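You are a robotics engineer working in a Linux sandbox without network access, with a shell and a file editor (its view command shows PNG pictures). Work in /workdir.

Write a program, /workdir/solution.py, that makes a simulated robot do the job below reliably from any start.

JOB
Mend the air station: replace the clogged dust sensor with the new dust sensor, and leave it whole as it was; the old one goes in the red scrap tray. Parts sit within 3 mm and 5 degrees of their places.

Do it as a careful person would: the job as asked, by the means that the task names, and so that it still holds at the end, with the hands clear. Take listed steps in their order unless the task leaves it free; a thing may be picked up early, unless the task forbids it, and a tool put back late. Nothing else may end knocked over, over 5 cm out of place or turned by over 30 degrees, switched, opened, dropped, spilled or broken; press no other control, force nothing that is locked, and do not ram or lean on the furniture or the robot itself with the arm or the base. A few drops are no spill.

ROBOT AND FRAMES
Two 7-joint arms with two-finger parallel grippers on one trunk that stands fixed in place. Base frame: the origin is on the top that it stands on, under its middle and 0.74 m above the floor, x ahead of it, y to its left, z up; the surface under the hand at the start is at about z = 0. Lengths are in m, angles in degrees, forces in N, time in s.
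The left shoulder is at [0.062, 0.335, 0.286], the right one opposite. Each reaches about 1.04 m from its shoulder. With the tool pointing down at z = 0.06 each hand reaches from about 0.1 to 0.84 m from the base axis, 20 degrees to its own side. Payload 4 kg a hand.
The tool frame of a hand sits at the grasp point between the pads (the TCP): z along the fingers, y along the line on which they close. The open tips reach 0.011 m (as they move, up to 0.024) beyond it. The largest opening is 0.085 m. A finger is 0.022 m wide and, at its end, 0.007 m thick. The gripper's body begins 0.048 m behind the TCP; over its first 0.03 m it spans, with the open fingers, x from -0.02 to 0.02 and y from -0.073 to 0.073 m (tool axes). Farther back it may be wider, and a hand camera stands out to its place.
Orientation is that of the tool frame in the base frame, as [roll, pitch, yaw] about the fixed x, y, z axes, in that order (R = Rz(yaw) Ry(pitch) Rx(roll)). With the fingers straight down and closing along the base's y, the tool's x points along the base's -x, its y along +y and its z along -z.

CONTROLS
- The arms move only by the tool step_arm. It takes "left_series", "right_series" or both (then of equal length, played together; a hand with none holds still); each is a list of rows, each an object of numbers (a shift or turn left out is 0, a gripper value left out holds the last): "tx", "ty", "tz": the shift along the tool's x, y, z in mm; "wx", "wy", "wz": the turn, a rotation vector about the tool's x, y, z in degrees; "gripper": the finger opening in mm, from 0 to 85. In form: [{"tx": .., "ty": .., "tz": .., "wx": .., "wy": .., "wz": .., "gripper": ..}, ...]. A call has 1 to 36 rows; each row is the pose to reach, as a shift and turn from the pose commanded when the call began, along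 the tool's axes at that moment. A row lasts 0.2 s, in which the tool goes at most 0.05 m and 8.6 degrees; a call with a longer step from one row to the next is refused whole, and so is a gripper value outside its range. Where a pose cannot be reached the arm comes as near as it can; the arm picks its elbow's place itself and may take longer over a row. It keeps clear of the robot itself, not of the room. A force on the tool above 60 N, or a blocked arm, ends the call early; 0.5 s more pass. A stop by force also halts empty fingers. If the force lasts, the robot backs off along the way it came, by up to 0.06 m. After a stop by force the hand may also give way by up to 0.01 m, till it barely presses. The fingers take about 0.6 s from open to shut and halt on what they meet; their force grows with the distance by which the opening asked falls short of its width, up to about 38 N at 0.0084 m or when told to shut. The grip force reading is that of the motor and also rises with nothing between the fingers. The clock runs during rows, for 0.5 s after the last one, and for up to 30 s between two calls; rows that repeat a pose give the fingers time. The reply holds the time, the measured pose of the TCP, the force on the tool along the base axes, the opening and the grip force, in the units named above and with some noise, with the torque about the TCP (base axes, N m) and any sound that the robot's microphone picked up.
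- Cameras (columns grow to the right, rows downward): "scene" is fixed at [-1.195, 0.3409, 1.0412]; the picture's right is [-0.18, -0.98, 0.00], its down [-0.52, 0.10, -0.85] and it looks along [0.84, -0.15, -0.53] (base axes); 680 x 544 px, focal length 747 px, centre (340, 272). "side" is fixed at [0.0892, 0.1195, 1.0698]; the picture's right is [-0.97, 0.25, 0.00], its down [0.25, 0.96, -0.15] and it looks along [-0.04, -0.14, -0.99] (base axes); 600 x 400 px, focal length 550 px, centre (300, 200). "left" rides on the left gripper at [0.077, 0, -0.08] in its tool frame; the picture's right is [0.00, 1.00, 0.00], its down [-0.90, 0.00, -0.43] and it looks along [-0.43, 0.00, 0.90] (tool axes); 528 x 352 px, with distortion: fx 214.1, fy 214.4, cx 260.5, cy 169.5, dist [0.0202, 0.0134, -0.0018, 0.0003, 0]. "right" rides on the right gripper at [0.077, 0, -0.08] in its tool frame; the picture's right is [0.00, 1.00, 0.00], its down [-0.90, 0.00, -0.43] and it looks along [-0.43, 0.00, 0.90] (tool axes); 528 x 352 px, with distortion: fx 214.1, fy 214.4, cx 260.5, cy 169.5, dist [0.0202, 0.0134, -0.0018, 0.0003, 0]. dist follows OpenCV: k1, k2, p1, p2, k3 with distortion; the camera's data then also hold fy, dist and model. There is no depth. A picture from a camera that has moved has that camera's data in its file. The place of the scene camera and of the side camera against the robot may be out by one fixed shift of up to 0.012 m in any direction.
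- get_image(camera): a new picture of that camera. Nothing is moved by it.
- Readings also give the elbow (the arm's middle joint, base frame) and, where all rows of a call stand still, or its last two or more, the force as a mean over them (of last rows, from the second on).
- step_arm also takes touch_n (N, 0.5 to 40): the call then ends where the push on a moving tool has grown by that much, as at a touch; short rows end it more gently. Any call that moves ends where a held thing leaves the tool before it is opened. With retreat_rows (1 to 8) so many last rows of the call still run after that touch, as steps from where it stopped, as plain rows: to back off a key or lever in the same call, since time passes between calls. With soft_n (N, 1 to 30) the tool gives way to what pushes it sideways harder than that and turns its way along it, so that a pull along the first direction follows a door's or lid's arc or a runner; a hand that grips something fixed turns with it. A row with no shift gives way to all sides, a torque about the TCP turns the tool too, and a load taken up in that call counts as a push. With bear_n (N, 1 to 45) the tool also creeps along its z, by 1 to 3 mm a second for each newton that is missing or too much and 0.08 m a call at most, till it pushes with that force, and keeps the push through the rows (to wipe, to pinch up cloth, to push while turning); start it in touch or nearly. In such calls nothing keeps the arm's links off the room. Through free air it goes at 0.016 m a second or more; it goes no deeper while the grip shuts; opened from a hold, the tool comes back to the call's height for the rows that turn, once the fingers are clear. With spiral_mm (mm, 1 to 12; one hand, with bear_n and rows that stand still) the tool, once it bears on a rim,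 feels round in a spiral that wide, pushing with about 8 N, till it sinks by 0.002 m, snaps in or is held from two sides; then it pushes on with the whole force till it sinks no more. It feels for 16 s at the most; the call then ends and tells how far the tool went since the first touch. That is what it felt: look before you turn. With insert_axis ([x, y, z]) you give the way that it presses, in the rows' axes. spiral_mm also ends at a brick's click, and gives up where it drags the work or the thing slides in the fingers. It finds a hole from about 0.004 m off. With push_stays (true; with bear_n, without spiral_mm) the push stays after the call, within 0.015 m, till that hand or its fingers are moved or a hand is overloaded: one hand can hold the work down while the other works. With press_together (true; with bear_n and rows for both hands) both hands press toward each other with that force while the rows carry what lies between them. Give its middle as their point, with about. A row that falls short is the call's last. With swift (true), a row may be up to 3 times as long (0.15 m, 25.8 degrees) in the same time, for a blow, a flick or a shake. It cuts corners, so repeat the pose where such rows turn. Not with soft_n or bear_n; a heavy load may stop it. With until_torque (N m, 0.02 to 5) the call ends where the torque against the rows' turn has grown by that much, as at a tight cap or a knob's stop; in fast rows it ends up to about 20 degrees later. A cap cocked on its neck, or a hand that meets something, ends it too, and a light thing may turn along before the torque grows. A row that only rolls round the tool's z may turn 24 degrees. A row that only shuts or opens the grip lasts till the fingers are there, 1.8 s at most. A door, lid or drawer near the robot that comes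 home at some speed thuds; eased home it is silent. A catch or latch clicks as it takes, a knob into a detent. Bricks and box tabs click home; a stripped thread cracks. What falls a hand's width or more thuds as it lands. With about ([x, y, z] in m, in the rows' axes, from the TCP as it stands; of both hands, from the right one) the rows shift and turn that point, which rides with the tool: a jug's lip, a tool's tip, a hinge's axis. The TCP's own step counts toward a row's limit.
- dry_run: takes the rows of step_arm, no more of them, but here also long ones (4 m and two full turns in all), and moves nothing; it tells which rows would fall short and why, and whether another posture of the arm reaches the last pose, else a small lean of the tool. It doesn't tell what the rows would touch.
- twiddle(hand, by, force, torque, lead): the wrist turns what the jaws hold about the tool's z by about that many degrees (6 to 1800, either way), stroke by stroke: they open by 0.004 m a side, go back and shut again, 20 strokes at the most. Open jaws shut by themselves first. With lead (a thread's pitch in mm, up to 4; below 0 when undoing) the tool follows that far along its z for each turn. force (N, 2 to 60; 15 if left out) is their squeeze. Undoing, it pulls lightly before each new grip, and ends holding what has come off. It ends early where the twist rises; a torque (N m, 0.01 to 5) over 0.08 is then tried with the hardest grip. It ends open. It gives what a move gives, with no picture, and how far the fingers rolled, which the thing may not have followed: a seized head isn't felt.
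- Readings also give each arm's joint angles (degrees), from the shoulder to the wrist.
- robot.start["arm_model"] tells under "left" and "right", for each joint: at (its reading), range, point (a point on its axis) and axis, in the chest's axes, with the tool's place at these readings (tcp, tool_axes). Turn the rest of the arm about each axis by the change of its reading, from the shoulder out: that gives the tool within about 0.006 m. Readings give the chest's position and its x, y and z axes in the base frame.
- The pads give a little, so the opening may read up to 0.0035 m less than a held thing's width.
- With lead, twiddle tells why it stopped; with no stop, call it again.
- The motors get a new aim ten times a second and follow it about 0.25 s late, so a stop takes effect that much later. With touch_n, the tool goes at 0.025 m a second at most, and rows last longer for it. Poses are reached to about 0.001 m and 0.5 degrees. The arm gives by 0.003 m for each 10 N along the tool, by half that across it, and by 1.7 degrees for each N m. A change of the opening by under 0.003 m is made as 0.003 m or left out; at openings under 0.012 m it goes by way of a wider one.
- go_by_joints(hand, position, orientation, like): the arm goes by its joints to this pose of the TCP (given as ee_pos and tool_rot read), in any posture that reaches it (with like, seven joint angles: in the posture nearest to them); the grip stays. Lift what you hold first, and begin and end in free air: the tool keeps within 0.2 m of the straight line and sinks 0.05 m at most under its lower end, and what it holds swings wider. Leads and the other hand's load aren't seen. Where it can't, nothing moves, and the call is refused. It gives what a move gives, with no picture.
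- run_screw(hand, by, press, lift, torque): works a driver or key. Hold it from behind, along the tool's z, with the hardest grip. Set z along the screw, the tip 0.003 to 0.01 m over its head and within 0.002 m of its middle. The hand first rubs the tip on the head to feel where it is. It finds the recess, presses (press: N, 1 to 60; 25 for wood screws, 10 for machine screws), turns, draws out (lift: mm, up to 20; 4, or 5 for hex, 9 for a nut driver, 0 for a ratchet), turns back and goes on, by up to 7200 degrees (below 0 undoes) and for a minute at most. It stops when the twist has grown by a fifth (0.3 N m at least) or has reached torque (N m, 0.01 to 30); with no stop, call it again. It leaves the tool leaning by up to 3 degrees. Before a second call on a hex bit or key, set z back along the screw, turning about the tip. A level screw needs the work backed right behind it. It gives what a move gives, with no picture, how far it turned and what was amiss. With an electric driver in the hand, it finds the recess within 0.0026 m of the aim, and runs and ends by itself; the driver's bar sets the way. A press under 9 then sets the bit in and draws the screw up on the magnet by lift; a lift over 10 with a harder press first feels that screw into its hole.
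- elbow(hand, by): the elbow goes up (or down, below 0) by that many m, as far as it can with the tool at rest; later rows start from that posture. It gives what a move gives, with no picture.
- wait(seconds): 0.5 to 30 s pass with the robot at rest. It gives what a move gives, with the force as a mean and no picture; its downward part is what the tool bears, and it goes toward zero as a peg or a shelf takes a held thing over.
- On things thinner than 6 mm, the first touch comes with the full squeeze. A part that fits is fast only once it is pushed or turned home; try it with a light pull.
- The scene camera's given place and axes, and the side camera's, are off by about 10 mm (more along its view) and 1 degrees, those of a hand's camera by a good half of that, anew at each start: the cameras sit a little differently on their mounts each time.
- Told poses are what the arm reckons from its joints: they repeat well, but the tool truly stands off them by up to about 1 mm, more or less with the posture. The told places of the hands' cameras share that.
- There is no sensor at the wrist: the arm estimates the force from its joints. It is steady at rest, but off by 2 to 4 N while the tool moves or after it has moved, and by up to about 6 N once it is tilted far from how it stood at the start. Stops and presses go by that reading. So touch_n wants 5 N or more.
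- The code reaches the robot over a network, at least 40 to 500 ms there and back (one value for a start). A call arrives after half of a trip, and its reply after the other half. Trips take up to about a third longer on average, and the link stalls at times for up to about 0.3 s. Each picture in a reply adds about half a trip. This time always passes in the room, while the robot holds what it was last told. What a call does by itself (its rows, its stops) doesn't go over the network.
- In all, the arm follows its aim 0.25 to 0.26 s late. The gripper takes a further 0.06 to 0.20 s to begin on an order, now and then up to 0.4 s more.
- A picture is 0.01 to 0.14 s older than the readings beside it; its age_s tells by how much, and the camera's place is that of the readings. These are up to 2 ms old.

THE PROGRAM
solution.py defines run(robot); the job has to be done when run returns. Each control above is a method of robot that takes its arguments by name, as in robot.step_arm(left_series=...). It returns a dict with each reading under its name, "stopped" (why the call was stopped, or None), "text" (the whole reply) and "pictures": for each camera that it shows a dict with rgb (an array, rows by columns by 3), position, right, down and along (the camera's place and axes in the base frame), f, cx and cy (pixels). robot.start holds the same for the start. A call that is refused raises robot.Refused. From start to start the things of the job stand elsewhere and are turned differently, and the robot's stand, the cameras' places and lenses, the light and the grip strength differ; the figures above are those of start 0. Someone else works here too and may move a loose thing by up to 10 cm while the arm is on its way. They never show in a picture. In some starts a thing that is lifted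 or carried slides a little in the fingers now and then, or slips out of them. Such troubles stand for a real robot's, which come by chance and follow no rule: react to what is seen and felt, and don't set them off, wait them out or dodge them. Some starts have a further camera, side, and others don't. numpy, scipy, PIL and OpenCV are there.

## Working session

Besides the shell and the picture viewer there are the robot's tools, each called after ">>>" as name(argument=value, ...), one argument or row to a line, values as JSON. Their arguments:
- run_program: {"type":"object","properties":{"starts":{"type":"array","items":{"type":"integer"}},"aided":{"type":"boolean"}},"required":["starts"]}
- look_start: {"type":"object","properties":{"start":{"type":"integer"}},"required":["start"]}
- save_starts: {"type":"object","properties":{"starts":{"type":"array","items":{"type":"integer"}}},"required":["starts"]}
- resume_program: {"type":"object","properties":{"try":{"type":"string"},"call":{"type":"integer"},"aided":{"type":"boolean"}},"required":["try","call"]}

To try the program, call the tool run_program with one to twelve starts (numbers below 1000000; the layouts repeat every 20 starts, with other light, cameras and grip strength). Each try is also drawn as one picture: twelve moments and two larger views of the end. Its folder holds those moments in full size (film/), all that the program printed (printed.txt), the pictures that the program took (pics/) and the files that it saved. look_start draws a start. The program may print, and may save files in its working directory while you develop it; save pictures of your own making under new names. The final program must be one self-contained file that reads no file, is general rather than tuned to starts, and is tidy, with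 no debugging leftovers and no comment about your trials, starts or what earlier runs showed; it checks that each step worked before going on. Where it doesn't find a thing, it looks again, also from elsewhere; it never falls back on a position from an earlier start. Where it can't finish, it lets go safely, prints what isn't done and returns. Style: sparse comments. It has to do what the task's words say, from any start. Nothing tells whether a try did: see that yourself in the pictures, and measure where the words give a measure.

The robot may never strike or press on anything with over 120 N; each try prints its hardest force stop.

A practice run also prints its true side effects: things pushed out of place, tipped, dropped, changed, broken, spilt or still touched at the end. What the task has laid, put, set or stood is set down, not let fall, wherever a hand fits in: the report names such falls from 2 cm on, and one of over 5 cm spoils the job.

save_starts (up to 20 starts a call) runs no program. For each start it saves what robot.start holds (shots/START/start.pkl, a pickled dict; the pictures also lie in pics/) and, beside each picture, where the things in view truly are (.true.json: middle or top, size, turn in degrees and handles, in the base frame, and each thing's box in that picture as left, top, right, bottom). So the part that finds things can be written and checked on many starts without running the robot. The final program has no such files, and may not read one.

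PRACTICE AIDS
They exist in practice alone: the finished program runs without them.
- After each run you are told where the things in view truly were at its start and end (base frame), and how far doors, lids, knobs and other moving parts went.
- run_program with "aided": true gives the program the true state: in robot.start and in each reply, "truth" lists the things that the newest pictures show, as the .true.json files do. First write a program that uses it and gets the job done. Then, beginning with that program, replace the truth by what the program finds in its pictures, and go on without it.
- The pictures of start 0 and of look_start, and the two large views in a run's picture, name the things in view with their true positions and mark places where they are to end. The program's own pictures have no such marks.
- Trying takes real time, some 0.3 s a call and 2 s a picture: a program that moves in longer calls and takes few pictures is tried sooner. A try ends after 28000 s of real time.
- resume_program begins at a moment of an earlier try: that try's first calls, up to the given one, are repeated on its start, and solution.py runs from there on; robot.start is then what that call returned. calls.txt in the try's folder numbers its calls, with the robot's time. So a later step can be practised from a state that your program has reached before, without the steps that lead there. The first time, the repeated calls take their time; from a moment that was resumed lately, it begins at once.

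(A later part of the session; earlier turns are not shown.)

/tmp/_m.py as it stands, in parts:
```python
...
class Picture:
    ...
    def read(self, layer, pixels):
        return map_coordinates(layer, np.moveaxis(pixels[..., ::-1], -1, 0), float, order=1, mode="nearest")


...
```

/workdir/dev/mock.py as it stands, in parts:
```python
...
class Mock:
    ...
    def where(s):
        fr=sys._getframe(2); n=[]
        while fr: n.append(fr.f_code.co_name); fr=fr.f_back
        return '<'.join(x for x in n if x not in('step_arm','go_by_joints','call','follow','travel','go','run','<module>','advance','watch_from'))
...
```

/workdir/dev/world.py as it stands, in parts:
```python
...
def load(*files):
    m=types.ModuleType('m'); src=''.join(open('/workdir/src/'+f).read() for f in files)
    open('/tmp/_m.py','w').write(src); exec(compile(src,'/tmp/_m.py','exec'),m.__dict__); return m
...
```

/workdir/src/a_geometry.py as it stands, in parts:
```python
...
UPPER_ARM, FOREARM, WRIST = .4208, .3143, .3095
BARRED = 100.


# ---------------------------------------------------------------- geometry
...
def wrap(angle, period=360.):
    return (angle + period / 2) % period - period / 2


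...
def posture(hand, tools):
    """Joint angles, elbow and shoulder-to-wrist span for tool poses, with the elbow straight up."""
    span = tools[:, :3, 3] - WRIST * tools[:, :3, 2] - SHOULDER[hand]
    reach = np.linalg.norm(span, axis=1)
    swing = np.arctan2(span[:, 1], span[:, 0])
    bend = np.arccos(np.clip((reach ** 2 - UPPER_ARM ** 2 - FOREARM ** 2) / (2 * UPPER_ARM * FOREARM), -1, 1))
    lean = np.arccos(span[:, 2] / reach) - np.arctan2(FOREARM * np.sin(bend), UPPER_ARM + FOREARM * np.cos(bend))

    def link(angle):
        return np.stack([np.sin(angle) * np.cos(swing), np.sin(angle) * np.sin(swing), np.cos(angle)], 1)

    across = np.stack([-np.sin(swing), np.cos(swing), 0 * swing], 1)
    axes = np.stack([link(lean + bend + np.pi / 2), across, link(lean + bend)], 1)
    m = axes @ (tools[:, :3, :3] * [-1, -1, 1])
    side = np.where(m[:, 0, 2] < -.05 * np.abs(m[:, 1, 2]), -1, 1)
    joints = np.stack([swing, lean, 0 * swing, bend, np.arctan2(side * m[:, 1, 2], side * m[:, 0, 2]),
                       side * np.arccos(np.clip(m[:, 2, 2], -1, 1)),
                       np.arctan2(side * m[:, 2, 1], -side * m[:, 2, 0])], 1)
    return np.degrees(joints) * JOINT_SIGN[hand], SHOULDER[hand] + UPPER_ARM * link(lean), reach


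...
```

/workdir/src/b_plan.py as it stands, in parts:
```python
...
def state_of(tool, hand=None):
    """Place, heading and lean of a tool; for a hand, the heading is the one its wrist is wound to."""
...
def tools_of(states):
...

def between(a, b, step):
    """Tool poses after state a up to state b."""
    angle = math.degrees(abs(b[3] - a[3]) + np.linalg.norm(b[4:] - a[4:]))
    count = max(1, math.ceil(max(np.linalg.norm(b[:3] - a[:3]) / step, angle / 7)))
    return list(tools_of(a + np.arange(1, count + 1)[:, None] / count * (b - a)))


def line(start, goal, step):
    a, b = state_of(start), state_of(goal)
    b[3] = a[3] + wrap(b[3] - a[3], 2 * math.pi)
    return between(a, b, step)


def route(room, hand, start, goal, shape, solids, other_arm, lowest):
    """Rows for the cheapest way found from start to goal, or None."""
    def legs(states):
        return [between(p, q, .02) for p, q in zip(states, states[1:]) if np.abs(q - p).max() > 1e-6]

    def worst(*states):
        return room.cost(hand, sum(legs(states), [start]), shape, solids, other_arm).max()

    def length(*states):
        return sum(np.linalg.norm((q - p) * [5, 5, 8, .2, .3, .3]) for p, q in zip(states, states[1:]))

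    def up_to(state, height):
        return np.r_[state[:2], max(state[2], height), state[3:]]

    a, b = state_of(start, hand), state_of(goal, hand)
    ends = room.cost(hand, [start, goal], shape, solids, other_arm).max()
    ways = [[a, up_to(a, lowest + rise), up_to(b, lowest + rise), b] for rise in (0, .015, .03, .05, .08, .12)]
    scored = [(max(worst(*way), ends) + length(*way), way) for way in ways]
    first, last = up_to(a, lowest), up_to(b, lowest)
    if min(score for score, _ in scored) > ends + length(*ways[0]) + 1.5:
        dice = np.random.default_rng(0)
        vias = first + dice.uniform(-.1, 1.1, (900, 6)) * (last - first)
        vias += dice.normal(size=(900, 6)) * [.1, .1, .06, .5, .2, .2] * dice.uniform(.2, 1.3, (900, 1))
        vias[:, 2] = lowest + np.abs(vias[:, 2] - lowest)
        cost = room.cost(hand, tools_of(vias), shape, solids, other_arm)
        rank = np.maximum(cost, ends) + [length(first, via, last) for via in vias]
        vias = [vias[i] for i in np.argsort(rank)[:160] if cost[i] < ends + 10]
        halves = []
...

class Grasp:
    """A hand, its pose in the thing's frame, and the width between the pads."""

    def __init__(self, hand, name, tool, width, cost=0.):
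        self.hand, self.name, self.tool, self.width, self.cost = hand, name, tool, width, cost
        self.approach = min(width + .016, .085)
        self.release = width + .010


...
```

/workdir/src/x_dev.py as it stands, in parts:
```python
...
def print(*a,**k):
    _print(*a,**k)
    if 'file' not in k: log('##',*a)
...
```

```bash
cd /workdir && cat src/c_z_eyes.py; cat dev/mock.py dev/brief.py
```

```text
# ---------------------------------------------------------------- keeping track

# Boxes round a finger: size in x, y, z, how far behind the tip, how far out from the pad.
FINGER_BOXES = ((.024, .009, .038, .018, .001), (.034, .022, .026, .040, .003), (.042, .060, .060, .075, .004))


def is_seated(seat, pose):
    miss = offset(seat, pose)
    return np.linalg.norm(miss[:2]) < .003 and miss[2] < .0028 and np.linalg.norm(miss[3:]) < math.radians(4.5)


class Eyes:
    """A Kalman filter over the things' poses and over how the two hand cameras sit on their mounts."""
    PART = {key: slice(6 * i, 6 * i + 6) for i, key in enumerate(HANDS + tuple(SIZE))}

    def __init__(self, arms, room):
        self.arms, self.room = arms, room
        self.mount = {hand: np.eye(4) for hand in HANDS}
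        self.doubt = np.zeros((6 * len(self.PART),) * 2)
        for hand in HANDS:
            self.doubt[self.PART[hand], self.PART[hand]] = spread(4.5, 4.5, 4.5, .5, .5, .5)
        self.on = {"old": "base", "bar": "base", "hood": "base"}
        self.missing, self.unseen = set(SIZE), set(SIZE)
        self.changes = 0
        self.load_seen = False
        self.hand = self.picture = None
        room.pose.update({name: frame(z=.006 + SEAT[name] if name in self.on else SIZE[name][2] / 2) for name in SIZE})
        for name in self.on:
            self.loosen([name], spread(.4, .4, 0, 0, 0, .4))

    # -- who carries whom

    def carrier(self, name):
        return self.on.get(name, name)

    def group(self, name):
        return [other for other in self.room.pose if self.carrier(other) == self.carrier(name)]

    def face(self, name):
        """The thing whose edges tell where this one is."""
        return "hood" if self.carrier(name) == self.carrier("hood") else self.carrier(name)

    def held(self, name):
        return self.arms.load is not None and self.arms.load.name == name

    def loosen(self, names, doubt, about=None):
        """Let these things have moved as one, by doubt in the axes of the first or of about."""
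        about = self.room.pose[names[0]] if about is None else about
        spread_out = np.zeros((len(self.doubt), 6))
        for name in names:
            spread_out[self.PART[name]] = carried(np.linalg.inv(self.room.pose[name]) @ about)
        self.doubt += spread_out @ doubt @ spread_out.T

    def jostle(self, name, shift, turn):
        self.loosen(self.group(name), spread(shift, shift, 0, 0, 0, turn), frame(*self.room.pose[name][:3, 3]))

    def forget(self, name):
        self.doubt[self.PART[name]] = self.doubt[:, self.PART[name]] = 0

    def lose(self, name):
        self.missing |= set(self.group(name))
        self.changes += 1

    def detach(self, name):
        """The thing is in the fingers now, centred between them."""
        self.jostle(name, 1, 1)
        self.on.pop(name, None)
        self.forget(name)
        tool = self.room.pose[name] @ np.linalg.inv(self.arms.load.pose)
        self.loosen([name], spread(2, .25, 2, .4, 1.5, .3), tool)

    def attach(self, name, carrier, pose):
        """The thing has been let go at pose, on carrier or on the table."""
        self.room.pose[name] = pose
        self.forget(name)
        if carrier:
            self.on[name] = carrier
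            copy = np.eye(len(self.doubt))
            copy[self.PART[name], self.PART[carrier]] = carried(np.linalg.inv(pose) @ self.room.pose[carrier])
            self.doubt = copy @ self.doubt @ copy.T
            self.jostle(carrier, 1, 1)
        play = .5 if carrier == "base" else 2.5
        self.loosen([name], spread(play, play, 0, 0, 0, play), frame(*pose[:3, 3]))

    def unsure(self, hand):
        """How badly the sideways place of the hand's camera is known."""
        return math.sqrt(np.linalg.eigvalsh(self.doubt[self.PART[hand], self.PART[hand]][:3, :3])[-1])

    # -- one picture

    def snap(self, hand):
        picture = Picture(self.arms.call("get_image", camera=hand)["pictures"][hand])
        way = offset(self.picture.told, picture.told) if hand == self.hand else np.ones(6)
        drift = .55 * math.sqrt(min(np.linalg.norm(way * [5, 5, 5, 1, 1, 1]), 1))
        self.hand, self.picture = hand, picture
        resting = [name for name in self.room.pose if not self.held(name)]
        self.loosen(resting, spread(drift, drift, 0, 0, 0, drift / 6), frame(*picture.told[:3, 3]))

    def camera(self):
        return self.picture.told @ self.mount[self.hand]

    def blocks(self, name=None):
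        """The boxes that may hide the thing, in the camera's frame."""
        boxes = []
        for other, pose in self.room.pose.items():
            inside = name == "hood" and self.carrier(name) == self.carrier(other) or (other, name) == ("tray", "old")
            if other != name and other not in self.missing and not inside:
                boxes += [(part, size + .002) for part, size in solids_of(other, pose)]
        if name == "base":
            boxes += solids_of(name, self.room.pose[name])[3:]
        tool, opening = self.arms.tool(self.hand), self.arms.opening(self.hand)
        for side, (x, y, z, back, gap) in itertools.product((-1, 1), FINGER_BOXES):
            boxes.append((tool @ frame(0, side * (opening / 2 + gap + y / 2), tip_depth(opening) - back), np.array([x, y, z])))
        centres, radii = self.arms.spheres(OTHER[self.hand])
        boxes += [(frame(*centre), np.full(3, 1.8 * radius)) for centre, radius in zip(centres, radii) if radius > .01]
        boxes += [(frame(z=.045), np.array([.1, .1, .09])), (frame(-.025, 0, .1025), np.array([.19, .058, .027])),
                  (frame(-.04, 0, .26), np.array([.12, .05, .3]))]
        back = np.linalg.inv(self.camera())
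        return [(back @ pose, size) for pose, size in boxes]

    def expect(self, name):
        """A thing's pose in the camera's frame, its dependence on the state, and its covariance."""
        pose = np.linalg.inv(self.camera()) @ self.room.pose[name]
        link = np.zeros((6, len(self.doubt)))
        link[:, self.PART[name]], link[:, self.PART[self.hand]] = np.eye(6), -carried(np.linalg.inv(pose))
        return pose, link, link @ self.doubt @ link.T

    def surprise(self, name, fit):
        """What the fit says against what was expected, the covariance of that, and its squared size."""
        pose, _, doubt = self.expect(name)
        sight = np.r_[pose[:3, 3] @ pose[:3, :3], 0, 0, 0]
        lateral = .12 + .8 * np.linalg.norm(sight)
        doubt = doubt + fit.doubt + spread(lateral, lateral, lateral + .2, .6, .6, .2) + np.outer(sight, sight) * .004 ** 2
        news = offset(pose, fit.pose) + fit.rest
        return news, doubt, news @ np.linalg.solve(doubt, news)

    def absorb(self, name, fit):
        news, doubt, size = self.surprise(name, fit)
        gain = self.doubt @ self.expect(name)[1].T @ np.linalg.inv(doubt * max(size / 16, 1))
        step = gain @ news
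        self.doubt = self.doubt - gain @ (doubt * max(size / 16, 1)) @ gain.T
        for hand in HANDS:
            self.mount[hand] = self.mount[hand] @ motion(step[self.PART[hand]])
        for other, pose in self.room.pose.items():
            self.room.pose[other] = pose @ motion(step[self.PART[other]])
            if self.held(other):
                self.arms.load.pose = self.arms.load.pose @ motion(step[self.PART[other]])

    def follow(self, name, slack):
        """Fit a thing near where it is expected."""
        pose, _, doubt = self.expect(name)
        blocks = self.blocks(name)
        start = search(self.picture, name, pose, doubt + slack, blocks, 2500)[1]
        return Fit(self.picture, name, start, doubt + slack, blocks)

    def patches(self, name):
        """The middles of the patches of a thing's colour, as rays, with their areas at unit distance."""
        mask = cv2.morphologyEx(self.picture.tinted(TINT[name]), cv2.MORPH_OPEN, np.ones((2, 2)))
        mask = cv2.morphologyEx(mask, cv2.MORPH_CLOSE, np.ones((9, 9)))
        mask = cv2.morphologyEx(mask, cv2.MORPH_OPEN, np.ones((4, 4)))
        for contour in cv2.findContours(mask, cv2.RETR_EXTERNAL, cv2.CHAIN_APPROX_SIMPLE)[0]:
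            patch = cv2.moments(cv2.convexHull(contour))
            if patch["m00"] > 120:
                ray = self.picture.ray((patch["m10"] / patch["m00"], patch["m01"] / patch["m00"]))
                length = np.linalg.norm(ray)
                yield self.camera()[:3, :3] @ ray / length, patch["m00"] / self.picture.focal.prod() / length ** 3

    def candidates(self, name, lies, slack, near=lambda point: True):
        """Fits of the thing to each patch of its colour; a lie is an attitude, raised to the height of the middle."""
        picture, camera, blocks = self.picture, self.camera(), self.blocks(name)
        mount_doubt, fits = self.doubt[self.PART[self.hand], self.PART[self.hand]], []
        faces = np.prod(SIZE[name]) / SIZE[name] / (2.2 if name == "base" else 1)
        for ray, area in self.patches(name):
            tries = []
            for lie in lies if ray[2] < -.35 else ():
                distance = (lie[2, 3] - camera[2, 3]) / ray[2]
                middle = camera[:3, 3] + distance * ray
                if distance > .75 or not .3 < area * distance ** 2 / (np.abs(lie[2, :3]) @ faces) < 2.8 or not near(middle):
                    continue
                for yaw in range(0, 180 if np.abs(lie[2, :3]).max() > .999 else 360, 15):
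                    lying = frame(*middle[:2], yaw=yaw) @ lie
                    pose = np.linalg.inv(camera) @ lying
                    turn, view = carried(np.linalg.inv(lying) @ frame(*middle)), carried(np.linalg.inv(pose))
                    doubt = turn @ slack @ turn.T + view @ mount_doubt @ view.T
                    tries.append((*search(picture, name, pose, doubt, blocks, 900), doubt))
            for _, pose, doubt in sorted(tries, key=lambda entry: -entry[0])[:2 + len(lies) // 2]:
                fits.append(Fit(picture, name, search(picture, name, pose, doubt, blocks)[1], doubt, blocks))
        return fits

    def relocate(self, name, fit):
        """Shift a thing, and what it carries, over the table to where the fit has it."""
        was, now = self.room.pose[name], self.camera() @ fit.pose
        if name in self.unseen:
            self.room.visited.append(tuple(now[:2, 3]))
        eye = self.camera()[:3, 3]
        middle = eye + (now[:3, 3] - eye) * (eye[2] - was[2, 3]) / (eye[2] - now[2, 3])
        turn = math.degrees(Rotation.from_matrix(now[:3, :3] @ was[:3, :3].T).as_rotvec()[2])
        if was[2, 2] > .9:
            turn = wrap(turn, 180)
            fit.pose = fit.pose if (now[:3, 0] @ (frame(yaw=turn) @ was)[:3, 0]) > 0 else fit.pose @ frame(yaw=180)
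        shift = frame(*middle[:2], yaw=turn) @ frame(*-was[:2, 3])
        for other in self.group(name):
            self.room.pose[other] = shift @ self.room.pose[other]
        self.jostle(name, 20, 20)
        self.missing -= set(self.group(name))
        self.unseen -= set(self.group(name))
        self.absorb(name, fit)
        self.changes += apart(was, self.room.pose[name]) > .008 or abs(turn) > 8

    def check(self, name, closely):
        """Confirm a thing where it should be, or find where it went; tell whether it was seen."""
        known, was = name not in self.missing, self.room.pose[name]
        loose = name in SEAT and name not in self.on and name not in self.unseen
        if loose and not known:
            return self.find(name)
        if loose and closely and tilt_of(was) > 8 and self.find(name):
            return True
        fit = self.follow(name, spread(2.5, 2.5, 1, 1, 1, 2.5)) if known else None
        if known and fit.sound(.6, .1, .25) and self.surprise(name, fit)[2] < (24 if closely else 100):
            if closely:
                self.absorb(name, fit)
            return True
        lie = frame(z=was[2, 3]) if was[2, 2] > .99 else frame(*-was[:2, 3]) @ was
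        fits = self.candidates(name, [lie], spread(6, 6, .7, .7, .7, 6))
        fits = [found for found in fits if found.sound(.72, .45, .45)] + ([fit] if known and fit.sound(.7, .25, .3) else [])
        if fits:
            self.relocate(name, max(fits, key=lambda found: found.support))
            return True
        if known and fit.share > .5 and fit.colour < .2:
            self.lose(name)
        return loose and closely and self.find(name)

    def find(self, name):
        """Look for a part that may have fallen: on the table any way up, or perched on other things."""
        def lies(turns, floors):
            return [raised(turn, floor + half_height(name, turn)) for turn in turns for floor in floors]

        def perched(point):
            return any(box_distance(point, self.room.pose[other], SIZE[other] + [0, 0, .2]) < SIZE[name][0] / 2
                       for other in SIZE if other not in self.missing)

        level = [tipped(0, 0), tipped(0, 90), tipped(0, 180)] + [tipped(1, 90)] * (name != "bar")
        aslant = level + [tipped(axis, angle + flip) for axis in (0, 1) for angle in (20, 42, 66) for flip in (0, 180)]
        fits = self.candidates(name, lies(level, [0]), spread(6, 6, .7, .7, .7, 6))
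        fits = [fit for fit in fits if fit.sound(.7, .45, .45)]
        if not any(fit.support > .8 and not perched((self.camera() @ fit.pose)[:3, 3]) for fit in fits):
            fits += self.candidates(name, lies(aslant, (.004, .02, .04)), spread(6, 6, 6, 8, 8, 6), perched)
        log("find", name, sorted([(round(f.support, 2), round(f.evidence), round(f.share, 2), round(f.colour, 2)) for f in fits])[::-1][:4])
        fits = [fit for fit in fits if fit.sound(.66, .45, .45)]
        if not fits:
            return False
        most = max(fit.support for fit in fits)
        best = max((fit for fit in fits if fit.support > most - .08), key=lambda fit: fit.evidence)
        twins = [Fit(self.picture, name, best.pose @ frame(yaw=yaw) @ tipped(0, roll), spread(2, 2, 2, 2, 2, 2), self.blocks(name))
                 for yaw in (0, 180) for roll in (0, 180)]
        last = np.linalg.inv(self.camera()) @ self.room.pose[name]
        self.settle(name, max([best] + twins, key=lambda twin: twin.evidence - np.linalg.norm(offset(last, twin.pose)[3:])))
        return True

    def settle(self, name, fit):
        """Note a part that has been found: in its seat, in the tray, flat on the table or anyhow."""
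        pose = self.camera() @ fit.pose
        upright = pose @ levelled(pose)
        level = frame(*pose[:2, 3], yaw=yaw_of(upright)) @ levelled(pose).T
        floor = pose[2, 3] - half_height(name, level)
        level = raised(level, half_height(name, level))
        seats = [self.room.pose["base"] @ frame(z=SEAT[name], yaw=yaw) @ tipped(0, roll)
                 for yaw in (0, 180) for roll in ((0, 180) if name == "bar" else (0,))]
        seats = [seat for seat in seats if is_seated(seat, pose)]
        moved = offset(self.room.pose[name], pose)
        self.changes += bool(seats) or np.linalg.norm(moved[:3]) > .008 or np.linalg.norm(moved[3:]) > .2
        self.missing.discard(name)
        if seats:
            self.attach(name, "base", seats[0])
        elif name == "old" and tilt_of(upright) < 8 and floor < .009 and self.in_tray(pose):
            self.attach(name, "tray", raised(level, TRAY_FLOOR))
            self.changes += 1
        else:
            flat = tilt_of(upright) < 5 and floor < .004 and not self.in_tray(pose)
            self.attach(name, None, level if flat else pose)
            self.loosen([name], spread(4, 4, 4, 6, 6, 6) * (not flat))
            self.absorb(name, fit)
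        log("settle", name, self.on.get(name), np.round(pose[:3, 3], 4), round(tilt_of(pose)), round(tilt_of(upright)), round(floor, 4))

    def in_tray(self, pose):
        return (np.abs(offset(self.room.pose["tray"], pose)[:2]) < SIZE["tray"][:2] / 2 - .014).all()

    def check_load(self):
        """Measure how the held thing sits in the fingers."""
        load = self.arms.load
        tool = self.room.pose[load.name] @ np.linalg.inv(load.pose)
        self.loosen([load.name], spread(3, .05, 3, .05, 2, .05), tool)
        turn = carried(np.linalg.inv(load.pose))
        fit = self.follow(load.name, turn @ spread(5, .5, 4, .5, 4, .5) @ turn.T)
        self.load_seen = fit.support > .5
        if self.load_seen:
            self.absorb(load.name, fit)

    def look_at_load(self):
        self.snap(self.arms.load.hand)
        self.check_load()

    def look(self, hand, wanted=()):
        """Take a picture and check every thing against it, the wanted ones closely; tell which were seen."""
        self.snap(hand)
        seen = set()
        if self.arms.holds(hand):
            self.check_load()
        faces = [self.face(name) for name in wanted]
        for name in dict.fromkeys(faces + [self.face(name) for name in SIZE]):
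            if not self.held(name) and name == self.face(name) and self.check(name, name in faces):
                seen |= set(self.group(name))
        self.chart_table()
        return seen

    def confirm(self, hand, name):
        """See that a part lies where it was let go; if it doesn't, it has to be found anew."""
        if name not in self.look(hand, [name]):
            self.lose(name)
        elif self.face(name) != name:
            fit = self.follow(name, spread(2, 2, 2, 3, 3, 3))
            pose = self.camera() @ fit.pose
            log("confirm", name, round(fit.support, 2), round(fit.share, 2), round(fit.colour, 2), np.round(offset(self.room.pose[name], pose) * [1e3, 1e3, 1e3, 57, 57, 57], 1))
            placed = self.in_tray(pose) and pose[2, 3] < .03 if self.on[name] == "tray" else is_seated(self.room.pose[name], pose)
            if not (placed and fit.sound(.4, .1, .4)):
                del self.on[name]
                self.lose(name)

    def chart_table(self):
        """Note where the last picture shows bare table and where it shows something else."""
        picture = self.picture
        light, warm, green, _ = picture.tints
        shade = .12 * np.clip(1 - light, 0, 1) ** 2
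        steep = np.abs(cv2.GaussianBlur(picture.slopes[LIGHT].real, (0, 0), 1)
                       + 1j * cv2.GaussianBlur(picture.slopes[LIGHT].imag, (0, 0), 1)) / (light + .1)
        plain = (light > .42) & (warm < .05) & (warm > -.055 - shade) & (np.abs(green) < .03) & (steep < .035)
        points = place(np.linalg.inv(self.camera()), self.room.cell_points().reshape(-1, 3))
        seen = picture.shows(points, [(pose, size + .008) for pose, size in self.blocks()])
        seen &= np.linalg.norm(points, axis=1) < 2.2 * self.camera()[2, 3]
        bare = picture.read(plain.astype(np.uint8), picture.project(points)) > .7
        self.room.note_table((seen & bare).reshape(Room.CELLS), (seen & ~bare).reshape(Room.CELLS))
import sys,time; sys.path.insert(0,'/workdir/dev')
from world import *
from scipy.spatial.transform import Rotation as Rot
class Mock:
    class Refused(Exception): pass
    def __init__(s,M,layout,seed=None):
        s.M=M; r,s.env,d=room_of(M,layout); s.room=r; s.P=dict(r.pose)
        if seed is not None:
            g=np.random.default_rng(seed)
            for _ in range(500):
                Q={n:M.frame(*g.uniform(-.05,.05,2))@s.P[n]@M.frame(yaw=g.uniform(-180,180) if n!='base' else g.uniform(-25,25)) for n in ('base','new','tray')}
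                ok=True
                for n,p in Q.items():
                    pts=M.place(p,M.load_spheres(n,np.eye(4))[:,:3])
                    ok&=M.trunk_distance('left',pts).min()>.025 and M.trunk_distance('right',pts).min()>.025 and M.box_distance(pts,*s.env['panel']).min()>.03 and p[0,3]>.05
                    for m,q in Q.items():
                        if m!=n: ok&=M.box_distance(pts,q,M.SIZE[m]).min()>.025
                if ok: s.P.update(Q); break
        for n in ('hood','bar','old'): s.P[n]=s.P['base']@M.frame(z=M.SEAT[n])
        s.T={}; s.w={h:.085 for h in M.HANDS}; s.held=None; s.t=0; s.gap=np.ones(3); s.calls=0; s.popped=False; s.self=1
        for h in M.HANDS:
            s.T[h]=M.frame(*d[h+'_ee_pos']); s.T[h][:3,:3]=Rot.from_euler('xyz',d[h+'_tool_rot'],degrees=True).as_matrix()
        s.start=s.reply(); s.top=0
        for h in M.HANDS: s.start[h+'_elbow']=d[h+'_elbow']
    def reply(s,stopped=None,heard=None,f=0):
        M=s.M; r=dict(stopped=stopped,heard=heard,time=s.t); s.calls+=1
        for h in M.HANDS:
            q,e,_=M.posture(h,s.T[h][None])
            r.update({h+'_ee_pos':s.T[h][:3,3].tolist(),h+'_tool_rot':Rot.from_matrix(s.T[h][:3,:3]).as_euler('xyz',degrees=True).tolist(),h+'_opening':s.w[h],h+'_elbow':e[0].tolist(),h+'_joint angles':q[0].tolist(),h+'_wrist_force':[0,0,f]})
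        return r
    def go_by_joints(s,hand,position,orientation,like):
        T=s.M.frame(*position); T[:3,:3]=Rot.from_euler('xyz',orientation,degrees=True).as_matrix(); s.T[hand]=T; s.t+=2
        s.note(hand,T); return s.reply()
    def where(s):
        fr=sys._getframe(2); n=[]
        while fr: n.append(fr.f_code.co_name); fr=fr.f_back
        return '<'.join(x for x in n if x not in('step_arm','go_by_joints','call','follow','travel','go','run','<module>','advance','watch_from'))
    def note(s,h,T):
        g=envgap(s.M,s.env,h,[T],s.w[h]); s.why=getattr(s,'why',{})
        for i in range(3):
            if g[i]<s.gap[i]: s.gap[i]=g[i]; s.why[i]=(h,s.where(),np.round(T[:3,3],2).tolist())
    def elbow(s,hand,by): return s.reply()
    def wait(s,seconds): return s.reply()
    def step_arm(s,touch_n=None,**kw):
        M=s.M; h=[k for k in kw if k.endswith('_series')][0][:-7]; rows=kw[h+'_series']; T0=s.T[h]; assert 1<=len(rows)<=36
        heard=None; s.t+=.5
        for r in rows:
            T=T0@M.motion(np.r_[[r.get(k,0)/1000 for k in('tx','ty','tz')],np.radians([r.get(k,0) for k in('wx','wy','wz')])])
            d=M.offset(s.T[h],T); s.t+=.2
            if np.linalg.norm(d[:3])>.05 or np.linalg.norm(d[3:])>np.radians(8.6): raise s.Refused('step %s'%d)
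            if 'gripper' in r:
                g=r['gripper']/1000
                if s.held and s.held[0]==h and g>s.w[h]: s.held=None
                if g<.005 and T[2,3]<.09 and not s.held:
                    c=[(np.linalg.norm(s.P[n][:3,3]-(T@[0,0,.015,1])[:3])-(.02 if n=='hood' else 0),n) for n in ('hood','bar','old','new')]
                    if min(c)[0]<.03:
                        n=min(c)[1]; s.held=(h,n,np.linalg.inv(T)@s.P[n]); g=float(np.abs(s.held[2][1,:3])@M.SIZE[n])
                s.w[h]=g
            if s.held and s.held[0]==h:
                n=s.held[1]; p=T@s.held[2]; floor=M.SIZE[n][2]/2
                if M.apart(p,s.P['base'])<.01: floor=M.SEAT[n]+.006
                if M.apart(p,s.P['tray'])<.03: floor+=.004
                if n=='hood' and not s.popped and p[2,3]>floor+.003: s.popped=True; heard='pop'
                if p[2,3]<floor-1e-4:
                    s.T[h]=M.raised(T,floor-p[2,3]); s.P[n]=s.T[h]@s.held[2]
                    if touch_n: return s.reply('touch',f=7)
                    if n=='hood': heard='snap'
                    continue
                s.P[n]=p
                if p[2,3]-M.SIZE[n][2]/2>s.top: s.top=p[2,3]-M.SIZE[n][2]/2; s.topwhy=(n,s.where())
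            else:
                tips=M.place(T,(lambda a:a[(a[:,3]==0)&(a[:,2]>a[:,2].max()-1e-6),:3])(M.hand_spheres(s.w[h]))); low=tips[:,2].min()
                if M.apart(T,s.P['base'])<.1 and low<.012 and M.box_distance(tips,s.P['base'],M.SIZE['base']).min()<0:
                    s.T[h]=M.raised(T,.012-low)
                    if touch_n: return s.reply('touch',f=7)
                    continue
            s.T[h]=T
            if s.t>4: s.note(h,T)
        return s.reply(heard=heard)
EYES='''
def log(*a):
    if VERB: print(*a)
VERB=False
class Eyes(Eyes):
    n=0
    def snap(s,hand): s.n+=1; s.hand=hand
    def unsure(s,hand):
        s.u=getattr(s,'u',{}); s.u[hand]=s.u.get(hand,0)+1; return .002 if s.u[hand]<4 else 0
    def chart_table(s):
        if s.n<6: s.room.note_table(s.arms.robot.room.bare,s.arms.robot.room.covered)
    def check_load(s): s.load_seen=True
    def check(s,name,closely):
        P=s.arms.robot.P
        if name in s.unseen: s.room.visited.append(tuple(P[name][:2,3]))
        for n in s.group(name): s.room.pose[n]=P[n].copy(); s.missing.discard(n); s.unseen.discard(n)
        return True
    def confirm(s,hand,name): s.look(hand,[name])
'''
if __name__=='__main__':
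    import traceback
    M=load('a_geometry.py','b_plan.py','c_vision.py','c_z_eyes.py','d_arms.py','e_job.py'); exec(EYES,M.__dict__)
    args=[a for a in sys.argv[1:] if a!='-v']; M.VERB='-v' in sys.argv
    for a in args:
        L,*seed=a.split(':'); R=Mock(M,int(L),int(seed[0]) if seed else None); t=time.time(); err=''
        J=M.Job(R)
        try: J.run()
        except M.Trouble as e:
            err=str(e)+' @'+'/'.join(f.name for f in traceback.extract_tb(e.__traceback__)[2:])
        print(a,'cpu %.0f'%(time.time()-t),'t %.0f'%R.t,'calls',R.calls,'pics',J.eyes.n,'env',R.gap,'top %.3f'%R.top,err,[R.why[i] for i in range(3) if R.gap[i]<.02],R.topwhy if R.top>.065 else '',flush=True)
import sys,glob,re,os
for d in sorted(glob.glob(f'/workdir/runs/{sys.argv[1]}_*'),key=lambda d:int(d.split('start')[-1])):
    L=open(d+'/log.txt').read().split('\n'); out=[]
    for l in L:
        if l.startswith('##') and 'mended' not in l or l.startswith(('settle','find')): out.append(l[:170])
        elif l.startswith('seat') and not (l.split()[2:4]==['0','0'] and l.endswith('True')): out.append(l)
        elif l.startswith('transfer') and (' None' in l and 'bar' not in l or float(l.split()[3])>5): out.append(l)
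        elif l.startswith('open') and float(l.split()[1])>8: out.append(l)
        elif l.startswith('  p'):
            n=int(l.split()[0][1:])
            errs=[max(abs(float(v)) for v in m.split()) for m in re.findall(r'\|\w+ \[([^\]]*)\]',l)]
            if n>4 and 'calibrate' not in l and (max(errs+[0])>2.2 or '{' in l) or n>4 and 'CHANGE' in l: out.append(l[:200])
    seats=[l for l in L if l.startswith('seat')]
    print(os.path.basename(d),'OK' if any('mended' in l for l in L) else 'FAILED',len([l for l in L if l.startswith('  p')]),'pics',len(seats),'seats')
    for o in out: print('   ',o)
```

```bash
cd /workdir && cp -r src /tmp/src_ctx5_start && python - <<'EOF'
import re
p='src/b_plan.py'; s=open(p).read()
i=s.index('def between(a, b, step):'); j=s.index('class Grasp:')
new='''def between(a, b, step):
    """Tool poses after state a up to state b."""
    angle = math.degrees(abs(b[3] - a[3]) + np.linalg.norm(b[4:] - a[4:]))
    count = max(1, math.ceil(max(np.linalg.norm(b[:3] - a[:3]) / step, angle / 7)))
    return list(tools_of(a + np.arange(1, count + 1)[:, None] / count * (b - a)))


def line(start, goal, step):
    a, b = state_of(start), state_of(goal)
    b[3] = a[3] + wrap(b[3] - a[3], 2 * math.pi)
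    return between(a, b, step)


def scattered(first, last, lowest, count, width):
    """Random states round the straight way from first to last."""
    dice = np.random.default_rng(0)
    states = first + dice.uniform(-.1, 1.1, (count, 6)) * (last - first)
    states += dice.normal(size=(count, 6)) * [.1, .1, .06, .5, .2, .2] * dice.uniform(.2, width, (count, 1))
    states[:, 2] = lowest + np.abs(states[:, 2] - lowest)
    return states


def explore(first, last, targets, barred):
    """Tool poses that lead from first to last, found by growing a tree from each end, or None."""
    def grow(tree, target):
        gaps = np.array([state for state, _ in tree]) - state_of(target)
        gaps[:, 3] = wrap(gaps[:, 3], 2 * math.pi)
        path = tree[np.linalg.norm(gaps * STATE_SCALE, axis=1).argmin()][1]
        tools = line(path[-1], target, .02)
        free = np.argmax(np.r_[barred(tools), True])
        if free:
            reached = tools[-1 if free == len(tools) else 2 * free // 3]
            tree.append((state_of(reached), path + [reached]))
        return free == len(tools)

    trees = [[(state_of(end), [end])] for end in (first, last)]
    for i, target in enumerate(targets):
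        grow(trees[i % 2], target)
        if grow(trees[1 - i % 2], trees[i % 2][-1][1][-1]):
            path, way = trees[0][-1][1] + trees[1][-1][1][-2::-1], []
            while len(path) > 1:
                skip = next((k for k in range(len(path) - 1, 1, -1) if not barred(line(path[0], path[k], .02)).any()), 1)
                way, path = way + [line(path[0], path[skip], .02)], path[skip:]
            return way
    return None


def route(room, hand, start, goal, shape, solids, other_arm, lowest):
    """Rows for the cheapest way found from start to goal, or None."""
    def cost(tools):
        return room.cost(hand, tools, shape, solids, other_arm)

    def legs(*states):
        return [between(p, q, .02) for p, q in zip(states, states[1:]) if np.abs(q - p).max() > 1e-6]

    def length(*states):
        return np.linalg.norm(np.diff(states, axis=0) * STATE_SCALE, axis=1).sum()

    def rated(*states):
        return cost(sum(legs(*states), [start, goal])).max() + length(*states), legs(*states)

    def up_to(state, height):
        return np.r_[state[:2], max(state[2], height), state[3:]]

    a, b = state_of(start, hand), state_of(goal, hand)
    first, last = up_to(a, lowest), up_to(b, lowest)
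    ends = cost(sum(legs(a, first) + legs(last, b), [start, goal])).max()
    ways = [rated(a, up_to(a, lowest + rise), up_to(b, lowest + rise), b) for rise in (0, .015, .03, .05, .08, .12)]
    score, way = min(ways, key=lambda entry: entry[0])
    if score > ends + length(a, first, last, b) + 1.5:
        vias = scattered(first, last, lowest, 900, 1.3)
        rank = np.maximum(cost(tools_of(vias)), ends) + [length(a, first, via, last, b) for via in vias]
        for i in np.argsort(rank)[:120]:
            if rank[i] < min(score - .5, ends + 20):
                score, way = min((score, way), rated(a, first, vias[i], last, b), key=lambda entry: entry[0])
    for allowance in (4, 15):
        if ends < BARRED and score > ends + length(a, first, last, b) + allowance + 8:
            targets = tools_of(scattered(first, last, lowest, 400, 2))
            found = explore(*tools_of(np.array([first, last])), targets, lambda tools: cost(tools) > ends + allowance)
            if found:
                score, way = ends + allowance, legs(a, first) + found + legs(last, b)
    if score > max(BARRED, cost([start, goal]).max() + 10):
        return None
    return [pose for leg in way for pose in leg + leg[-1:]] or [goal]


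'''
s=s[:i]+new+s[j:]
open(p,'w').write(s)
p='src/a_geometry.py'; s=open(p).read()
s=s.replace("BARRED = 100.\n","BARRED = 100.\nSTATE_SCALE = np.array([5, 5, 8, .2, .3, .3])\n")
open(p,'w').write(s)
EOF
cat dev/world.py; export OMP_NUM_THREADS=1 OPENBLAS_NUM_THREADS=1; (python dev/mock.py 3 0 2 4 6 > /tmp/m1.txt &  python dev/mock.py 7 1 5 > /tmp/m2.txt; wait); cat /tmp/m1.txt /tmp/m2.txt
```

```text
import json,pickle,numpy as np,sys,types
def load(*files):
    m=types.ModuleType('m'); src=''.join(open('/workdir/src/'+f).read() for f in files)
    open('/tmp/_m.py','w').write(src); exec(compile(src,'/tmp/_m.py','exec'),m.__dict__); return m
NAMES={'air station base':'base','air station hood':'hood','clamp bar':'bar','clogged dust sensor':'old','new dust sensor':'new','scrap tray':'tray'}
def truth(s):
    T={}
    for c in ('scene','side','left','right'):
        for t in json.load(open(f'/workdir/shots/{s}/pics/000_{c}.true.json'))['things']: T[t['name']]=t
    return T,pickle.load(open(f'/workdir/shots/{s}/start.pkl','rb'))
def room_of(M,s):
    T,d=truth(s)
    r=M.Room([d[h+k] for h in M.HANDS for k in ('_ee_pos','_elbow')])
    for k,n in NAMES.items():
        if k in T: r.pose[n]=M.frame(*T[k]['centre'],T[k]['yaw'])
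    r.pose['base'][2,3]=.006
    r.visited=[r.pose[n][:2,3] for n in ('base','new','tray')]
    sw=np.array(T['orange power switch']['centre']); A=s not in (3,4,6,8,11,13,14,16)
    yaw=45 if A else 90
    u=np.array([np.cos(np.radians(yaw)),np.sin(np.radians(yaw)),0]); n=np.array([u[1],-u[0],0])
    panel=(M.frame(*(sw+u*.09)[:2],.045,yaw),np.array([.56,.11,.09]))
    chart=(M.frame(*(sw+u*.086+n*.202)[:2],.187,yaw),np.array([.42,.125,.374]))
    wall=(n,(sw@n)+.264)
    P=r.cell_points(); P[...,2]=.01
    cov=(M.box_distance(P,*panel)<0)|(M.box_distance(P,*chart)<0)|(P@n>wall[1])
    leads=M.box_distance(P,M.frame(*(sw+u*.1-n*.15)[:2],.01,yaw),(.56,.17,.02))<0
    r.note_table(~cov&~leads,cov)
    return r,dict(panel=panel,chart=chart,wall=wall),d
def envgap(M,env,hand,tools,op):
    tools=np.array(tools)
    c,r,_=M.arm_spheres(hand,tools,M.hand_spheres(op),M.posture(hand,tools)[1])
    return [round(float(v),3) for v in ((M.box_distance(c,*env['panel'])-r).min(),(M.box_distance(c,*env['chart'])-r).min(),(env['wall'][1]-c@env['wall'][0]-r).min())]
The air station is mended.
3 cpu 17 t 257 calls 153 pics 42 env [0.041 0.101 0.113] top 0.061  [] 
The air station is mended.
0 cpu 21 t 326 calls 191 pics 50 env [0.033 0.091 0.093] top 0.071  [] ('new', 'hover<put')
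The air station is mended.
2 cpu 17 t 274 calls 165 pics 42 env [0.029 0.118 0.063] top 0.061  [] 
The air station is mended.
4 cpu 14 t 257 calls 154 pics 42 env [0.053 0.183 0.157] top 0.061  [] 
The air station is mended.
6 cpu 13 t 263 calls 160 pics 42 env [0.053 0.153 0.154] top 0.061  [] 
Trouble: no free way for the left hand.
Trouble: no free way for the left hand.
Trouble: no free way for the left hand.
The air station is mended.
7 cpu 48 t 318 calls 196 pics 48 env [0.054 0.119 0.1  ] top 0.061  [] 
The air station is mended.
1 cpu 12 t 267 calls 167 pics 42 env [0.044 0.131 0.102] top 0.061  [] 
The air station is mended.
5 cpu 18 t 298 calls 182 pics 45 env [0.05  0.086 0.013] top 0.061  [('right', 'overlook<survey', [0.52, -0.09, 0.25])] 
```

```bash
cd /workdir && cat /tmp/t4.py; export OMP_NUM_THREADS=1 OPENBLAS_NUM_THREADS=1; timeout 300 python /tmp/t4.py 7 2>&1 | head -80
```

```text
import sys; sys.path.insert(0,'/workdir/dev')
from mock import *
np.set_printoptions(precision=2,suppress=True,linewidth=200)
M=load('a_geometry.py','b_plan.py','c_vision.py','c_z_eyes.py','d_arms.py','e_job.py'); exec(EYES,M.__dict__)
R=Mock(M,int(sys.argv[1])); J=M.Job(R); r0=M.route; n=0
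def spy(room,hand,start,goal,shape,solids,other,lowest):
    global n
    t=time.time(); w=r0(room,hand,start,goal,shape,solids,other,lowest)
    if w is None:
        n+=1
        a,b=M.state_of(start,hand),M.state_of(goal,hand); print(R.where(),hand,'from',a,'to',b,'other',M.state_of(J.arms.tool(M.OTHER[hand])),'%.1fs'%(time.time()-t))
        P=np.array(M.between(a,b,.03)); 
        if n<3: print(room.cost(hand,P,shape,solids,other).round()); print(room.cost(hand,P,shape,solids).round())
        t=time.time(); room.cost(hand,np.tile(P,(10,1,1)),shape,solids,other); print('ms/pose',(time.time()-t)/len(P)*100,len(shape))
        if n>4: sys.exit()
    return w
M.route=spy
J.run()
make_room<open_station right from [ 0.19  0.06  0.11  3.07  0.49 -0.03] to [ 0.06 -0.04  0.18  1.57  0.    0.  ] other [ 0.27  0.11  0.05  0.72 -0.11  0.13] 0.0s
[  0. 379.   2.   0.   0.   0.   0.   0.   0.   0.   0.   0.   0.   0.   0.   0.   0.]
[  0. 379.   2.   0.   0.   0.   0.   0.   0.   0.   0.   0.   0.   0.   0.   0.   0.]
ms/pose 0.185548557954676 68
make_room<open_station right from [ 0.19  0.06  0.11  3.07  0.49 -0.03] to [ 0.06 -0.08  0.18  1.57  0.    0.  ] other [ 0.27  0.11  0.05  0.72 -0.11  0.13] 0.0s
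[  0. 418.   2.   1.   0.   0.   0.   0.   0.   0.   0.   0.   0.   0.   0.   0.   0.]
[  0. 418.   2.   1.   0.   0.   0.   0.   0.   0.   0.   0.   0.   0.   0.   0.   0.]
ms/pose 0.1591934877283433 68
make_room<open_station right from [ 0.19  0.06  0.11  3.07  0.49 -0.03] to [0.06 0.   0.25 2.44 0.   0.  ] other [ 0.27  0.11  0.05  0.72 -0.11  0.13] 0.0s
ms/pose 0.12622356414794922 68
make_room<open_station right from [ 0.19  0.06  0.11  3.07  0.49 -0.03] to [0.06 0.   0.25 1.57 0.   0.  ] other [ 0.27  0.11  0.05  0.72 -0.11  0.13] 0.0s
ms/pose 0.17468789044548483 68
make_room<open_station right from [ 0.19  0.06  0.11  3.07  0.49 -0.03] to [ 0.12 -0.09  0.18  2.18  0.    0.  ] other [ 0.27  0.11  0.05  0.72 -0.11  0.13] 0.0s
ms/pose 0.17950137456258136 68
```

```bash
cd /workdir && cat > /tmp/t5.py <<'EOF'
import sys; sys.path.insert(0,'/workdir/dev')
from mock import *
np.set_printoptions(precision=2,suppress=True,linewidth=200)
M=load('a_geometry.py','b_plan.py')
a=np.array([ 0.19,0.06,0.11,3.07,0.49,-0.03])
S=np.array([a+[0,0,dz,0,0,0] for dz in np.arange(-.06,.08,.01)])
print(M.posture('right',M.tools_of(S))[0])
d=pickle.load(open('/workdir/shots/0/start.pkl','rb'))
for j in d['arm_model']['right']['joints'] if 'joints' in d['arm_model']['right'] else d['arm_model']['right'].items(): print(j)
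EOF
python /tmp/t5.py
```

```text
[[  63.64   33.93   -0.    139.16   29.39  -21.9    82.2 ]
 [  63.64   31.87   -0.    138.88   32.54  -19.9    78.83]
 [  63.64   29.84   -0.    138.53   36.46  -17.95   74.69]
 [  63.64   27.84   -0.    138.13   41.39  -16.08   69.53]
 [  63.64   25.89   -0.    137.66   47.65  -14.34   63.04]
 [  63.64   23.97   -0.    137.14   55.59  -12.82   54.89]
 [  63.64   22.1    -0.    136.55   65.46  -11.61   44.78]
 [  63.64   20.28   -0.    135.91   77.22  -10.82   32.79]
 [  63.64   18.52   -0.    135.22  -89.81   10.55 -160.4 ]
 [  63.64   16.82   -0.    134.47  -76.89   10.84 -173.55]
 [  63.64   15.17   -0.    133.68  -65.25   11.63  174.59]
 [  63.64   13.59   -0.    132.83  -55.52   12.83  164.63]
 [  63.64   12.08   -0.    131.94  -47.7    14.33  156.59]
 [  63.64   10.63   -0.    131.    -41.53   16.03  150.19]
 [  63.64    9.25   -0.    130.02  -36.64   17.87  145.08]]
('at', [50.58, 26.12, 0.67, 77.97, -0.3, 75.9, 130.11])
('range', [[-175.0, 175.0], [-126.0, 126.0], [-175.0, 175.0], [2.0, 145.0], [-175.0, 175.0], [-117.0, 117.0], [-175.0, 175.0]])
('point', [[0.06, -0.33, -0.1283], [0.0642, -0.3334, 0.0], [0.1279, -0.2659, 0.1889], [0.1818, -0.1903, 0.3778], [0.3071, -0.0315, 0.3271], [0.3731, 0.0472, 0.3013], [0.3731, 0.0474, 0.1338]])
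('axis', [[0.0, 0.0, 1.0], [-0.7726, 0.6349, 0.0], [-0.2795, -0.3401, -0.8979], [-0.7658, 0.643, -0.0051], [-0.6247, -0.742, 0.2433], [-0.765, 0.644, -0.0001], [-0.0003, -0.0003, 1.0]])
('slides', [False, False, False, False, False, False, False])
('tcp', [0.3731, 0.0474, -0.0082])
('tool_axes', [[-1.0, -0.0004, -0.0003], [-0.0004, 1.0, 0.0003], [0.0003, 0.0003, -1.0]])
```

```bash
cd /workdir && python - <<'EOF'
p='src/a_geometry.py'; s=open(p).read()
old=s[s.index("    side = np.where(m[:, 0, 2] < -.05"):s.index("    joints = np.stack([swing, lean")]
new='''    twists = np.abs([np.arctan2(m[:, 1, 2], m[:, 0, 2]), np.arctan2(m[:, 2, 1], -m[:, 2, 0])])
    side = np.where((twists.T / [130, 155]).max(1) < ((np.pi - twists.T) / [130, 155]).max(1), 1, -1)
'''
s=s.replace(old,new); open(p,'w').write(s)
EOF
python /tmp/t5.py | head -16; export OMP_NUM_THREADS=1 OPENBLAS_NUM_THREADS=1; (python dev/mock.py 3 8 9 10 11 12 13 14 0 2 > /tmp/m1.txt &  python dev/mock.py 7 15 16 17 18 19 1 4 5 6 > /tmp/m2.txt; wait); cat /tmp/m1.txt /tmp/m2.txt | grep -v mended
```

```text
[[ 63.64  33.93  -0.   139.16  29.39 -21.9   82.2 ]
 [ 63.64  31.87  -0.   138.88  32.54 -19.9   78.83]
 [ 63.64  29.84  -0.   138.53  36.46 -17.95  74.69]
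 [ 63.64  27.84  -0.   138.13  41.39 -16.08  69.53]
 [ 63.64  25.89  -0.   137.66  47.65 -14.34  63.04]
 [ 63.64  23.97  -0.   137.14  55.59 -12.82  54.89]
 [ 63.64  22.1   -0.   136.55  65.46 -11.61  44.78]
 [ 63.64  20.28  -0.   135.91  77.22 -10.82  32.79]
 [ 63.64  18.52  -0.   135.22  90.19 -10.55  19.6 ]
 [ 63.64  16.82  -0.   134.47 103.11 -10.84   6.45]
 [ 63.64  15.17  -0.   133.68 114.75 -11.63  -5.41]
 [ 63.64  13.59  -0.   132.83 124.48 -12.83 -15.37]
 [ 63.64  12.08  -0.   131.94 -47.7   14.33 156.59]
 [ 63.64  10.63  -0.   131.   -41.53  16.03 150.19]
 [ 63.64   9.25  -0.   130.02 -36.64  17.87 145.08]]
('at', [50.58, 26.12, 0.67, 77.97, -0.3, 75.9, 130.11])
3 cpu 15 t 257 calls 153 pics 42 env [0.041 0.101 0.113] top 0.061  [] 
8 cpu 11 t 253 calls 154 pics 42 env [0.036 0.128 0.191] top 0.061  [] 
9 cpu 9 t 272 calls 169 pics 42 env [0.014 0.097 0.052] top 0.061  [('right', 'feel<reach<transfer', [0.38, 0.06, 0.04])] 
10 cpu 14 t 280 calls 173 pics 45 env [0.039 0.098 0.106] top 0.061  [] 
11 cpu 15 t 265 calls 160 pics 42 env [0.046 0.099 0.205] top 0.061  [] 
12 cpu 12 t 250 calls 157 pics 42 env [0.021 0.143 0.151] top 0.061  [] 
13 cpu 15 t 250 calls 158 pics 42 env [0.016 0.113 0.151] top 0.061  [('left', 'reach<transfer', [0.36, 0.05, 0.11])] 
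14 cpu 16 t 254 calls 157 pics 42 env [0.054 0.205 0.138] top 0.061  [] 
0 cpu 21 t 326 calls 191 pics 50 env [0.033 0.091 0.093] top 0.071  [] ('new', 'hover<put')
2 cpu 15 t 274 calls 165 pics 42 env [0.029 0.118 0.063] top 0.061  [] 
7 cpu 16 t 289 calls 177 pics 42 env [0.048 0.119 0.1  ] top 0.061  [] 
15 cpu 11 t 277 calls 176 pics 42 env [0.032 0.174 0.151] top 0.092  [] ('hood', 'hover<put')
16 cpu 10 t 263 calls 159 pics 42 env [0.004 0.121 0.107] top 0.061  [('left', 'feel<reach<transfer', [0.41, 0.05, 0.04])] 
17 cpu 13 t 328 calls 199 pics 45 env [0.037 0.123 0.142] top 0.061  [] 
18 cpu 20 t 334 calls 197 pics 50 env [0.044 0.134 0.148] top 0.061  [] 
19 cpu 13 t 246 calls 152 pics 42 env [0.024 0.14  0.151] top 0.061  [] 
1 cpu 12 t 267 calls 167 pics 42 env [0.044 0.131 0.102] top 0.061  [] 
4 cpu 13 t 257 calls 154 pics 42 env [0.053 0.183 0.157] top 0.061  [] 
5 cpu 16 t 298 calls 182 pics 45 env [0.05  0.086 0.013] top 0.061  [('right', 'overlook<survey', [0.52, -0.09, 0.25])] 
6 cpu 12 t 263 calls 160 pics 42 env [0.053 0.153 0.154] top 0.061  [] 
```

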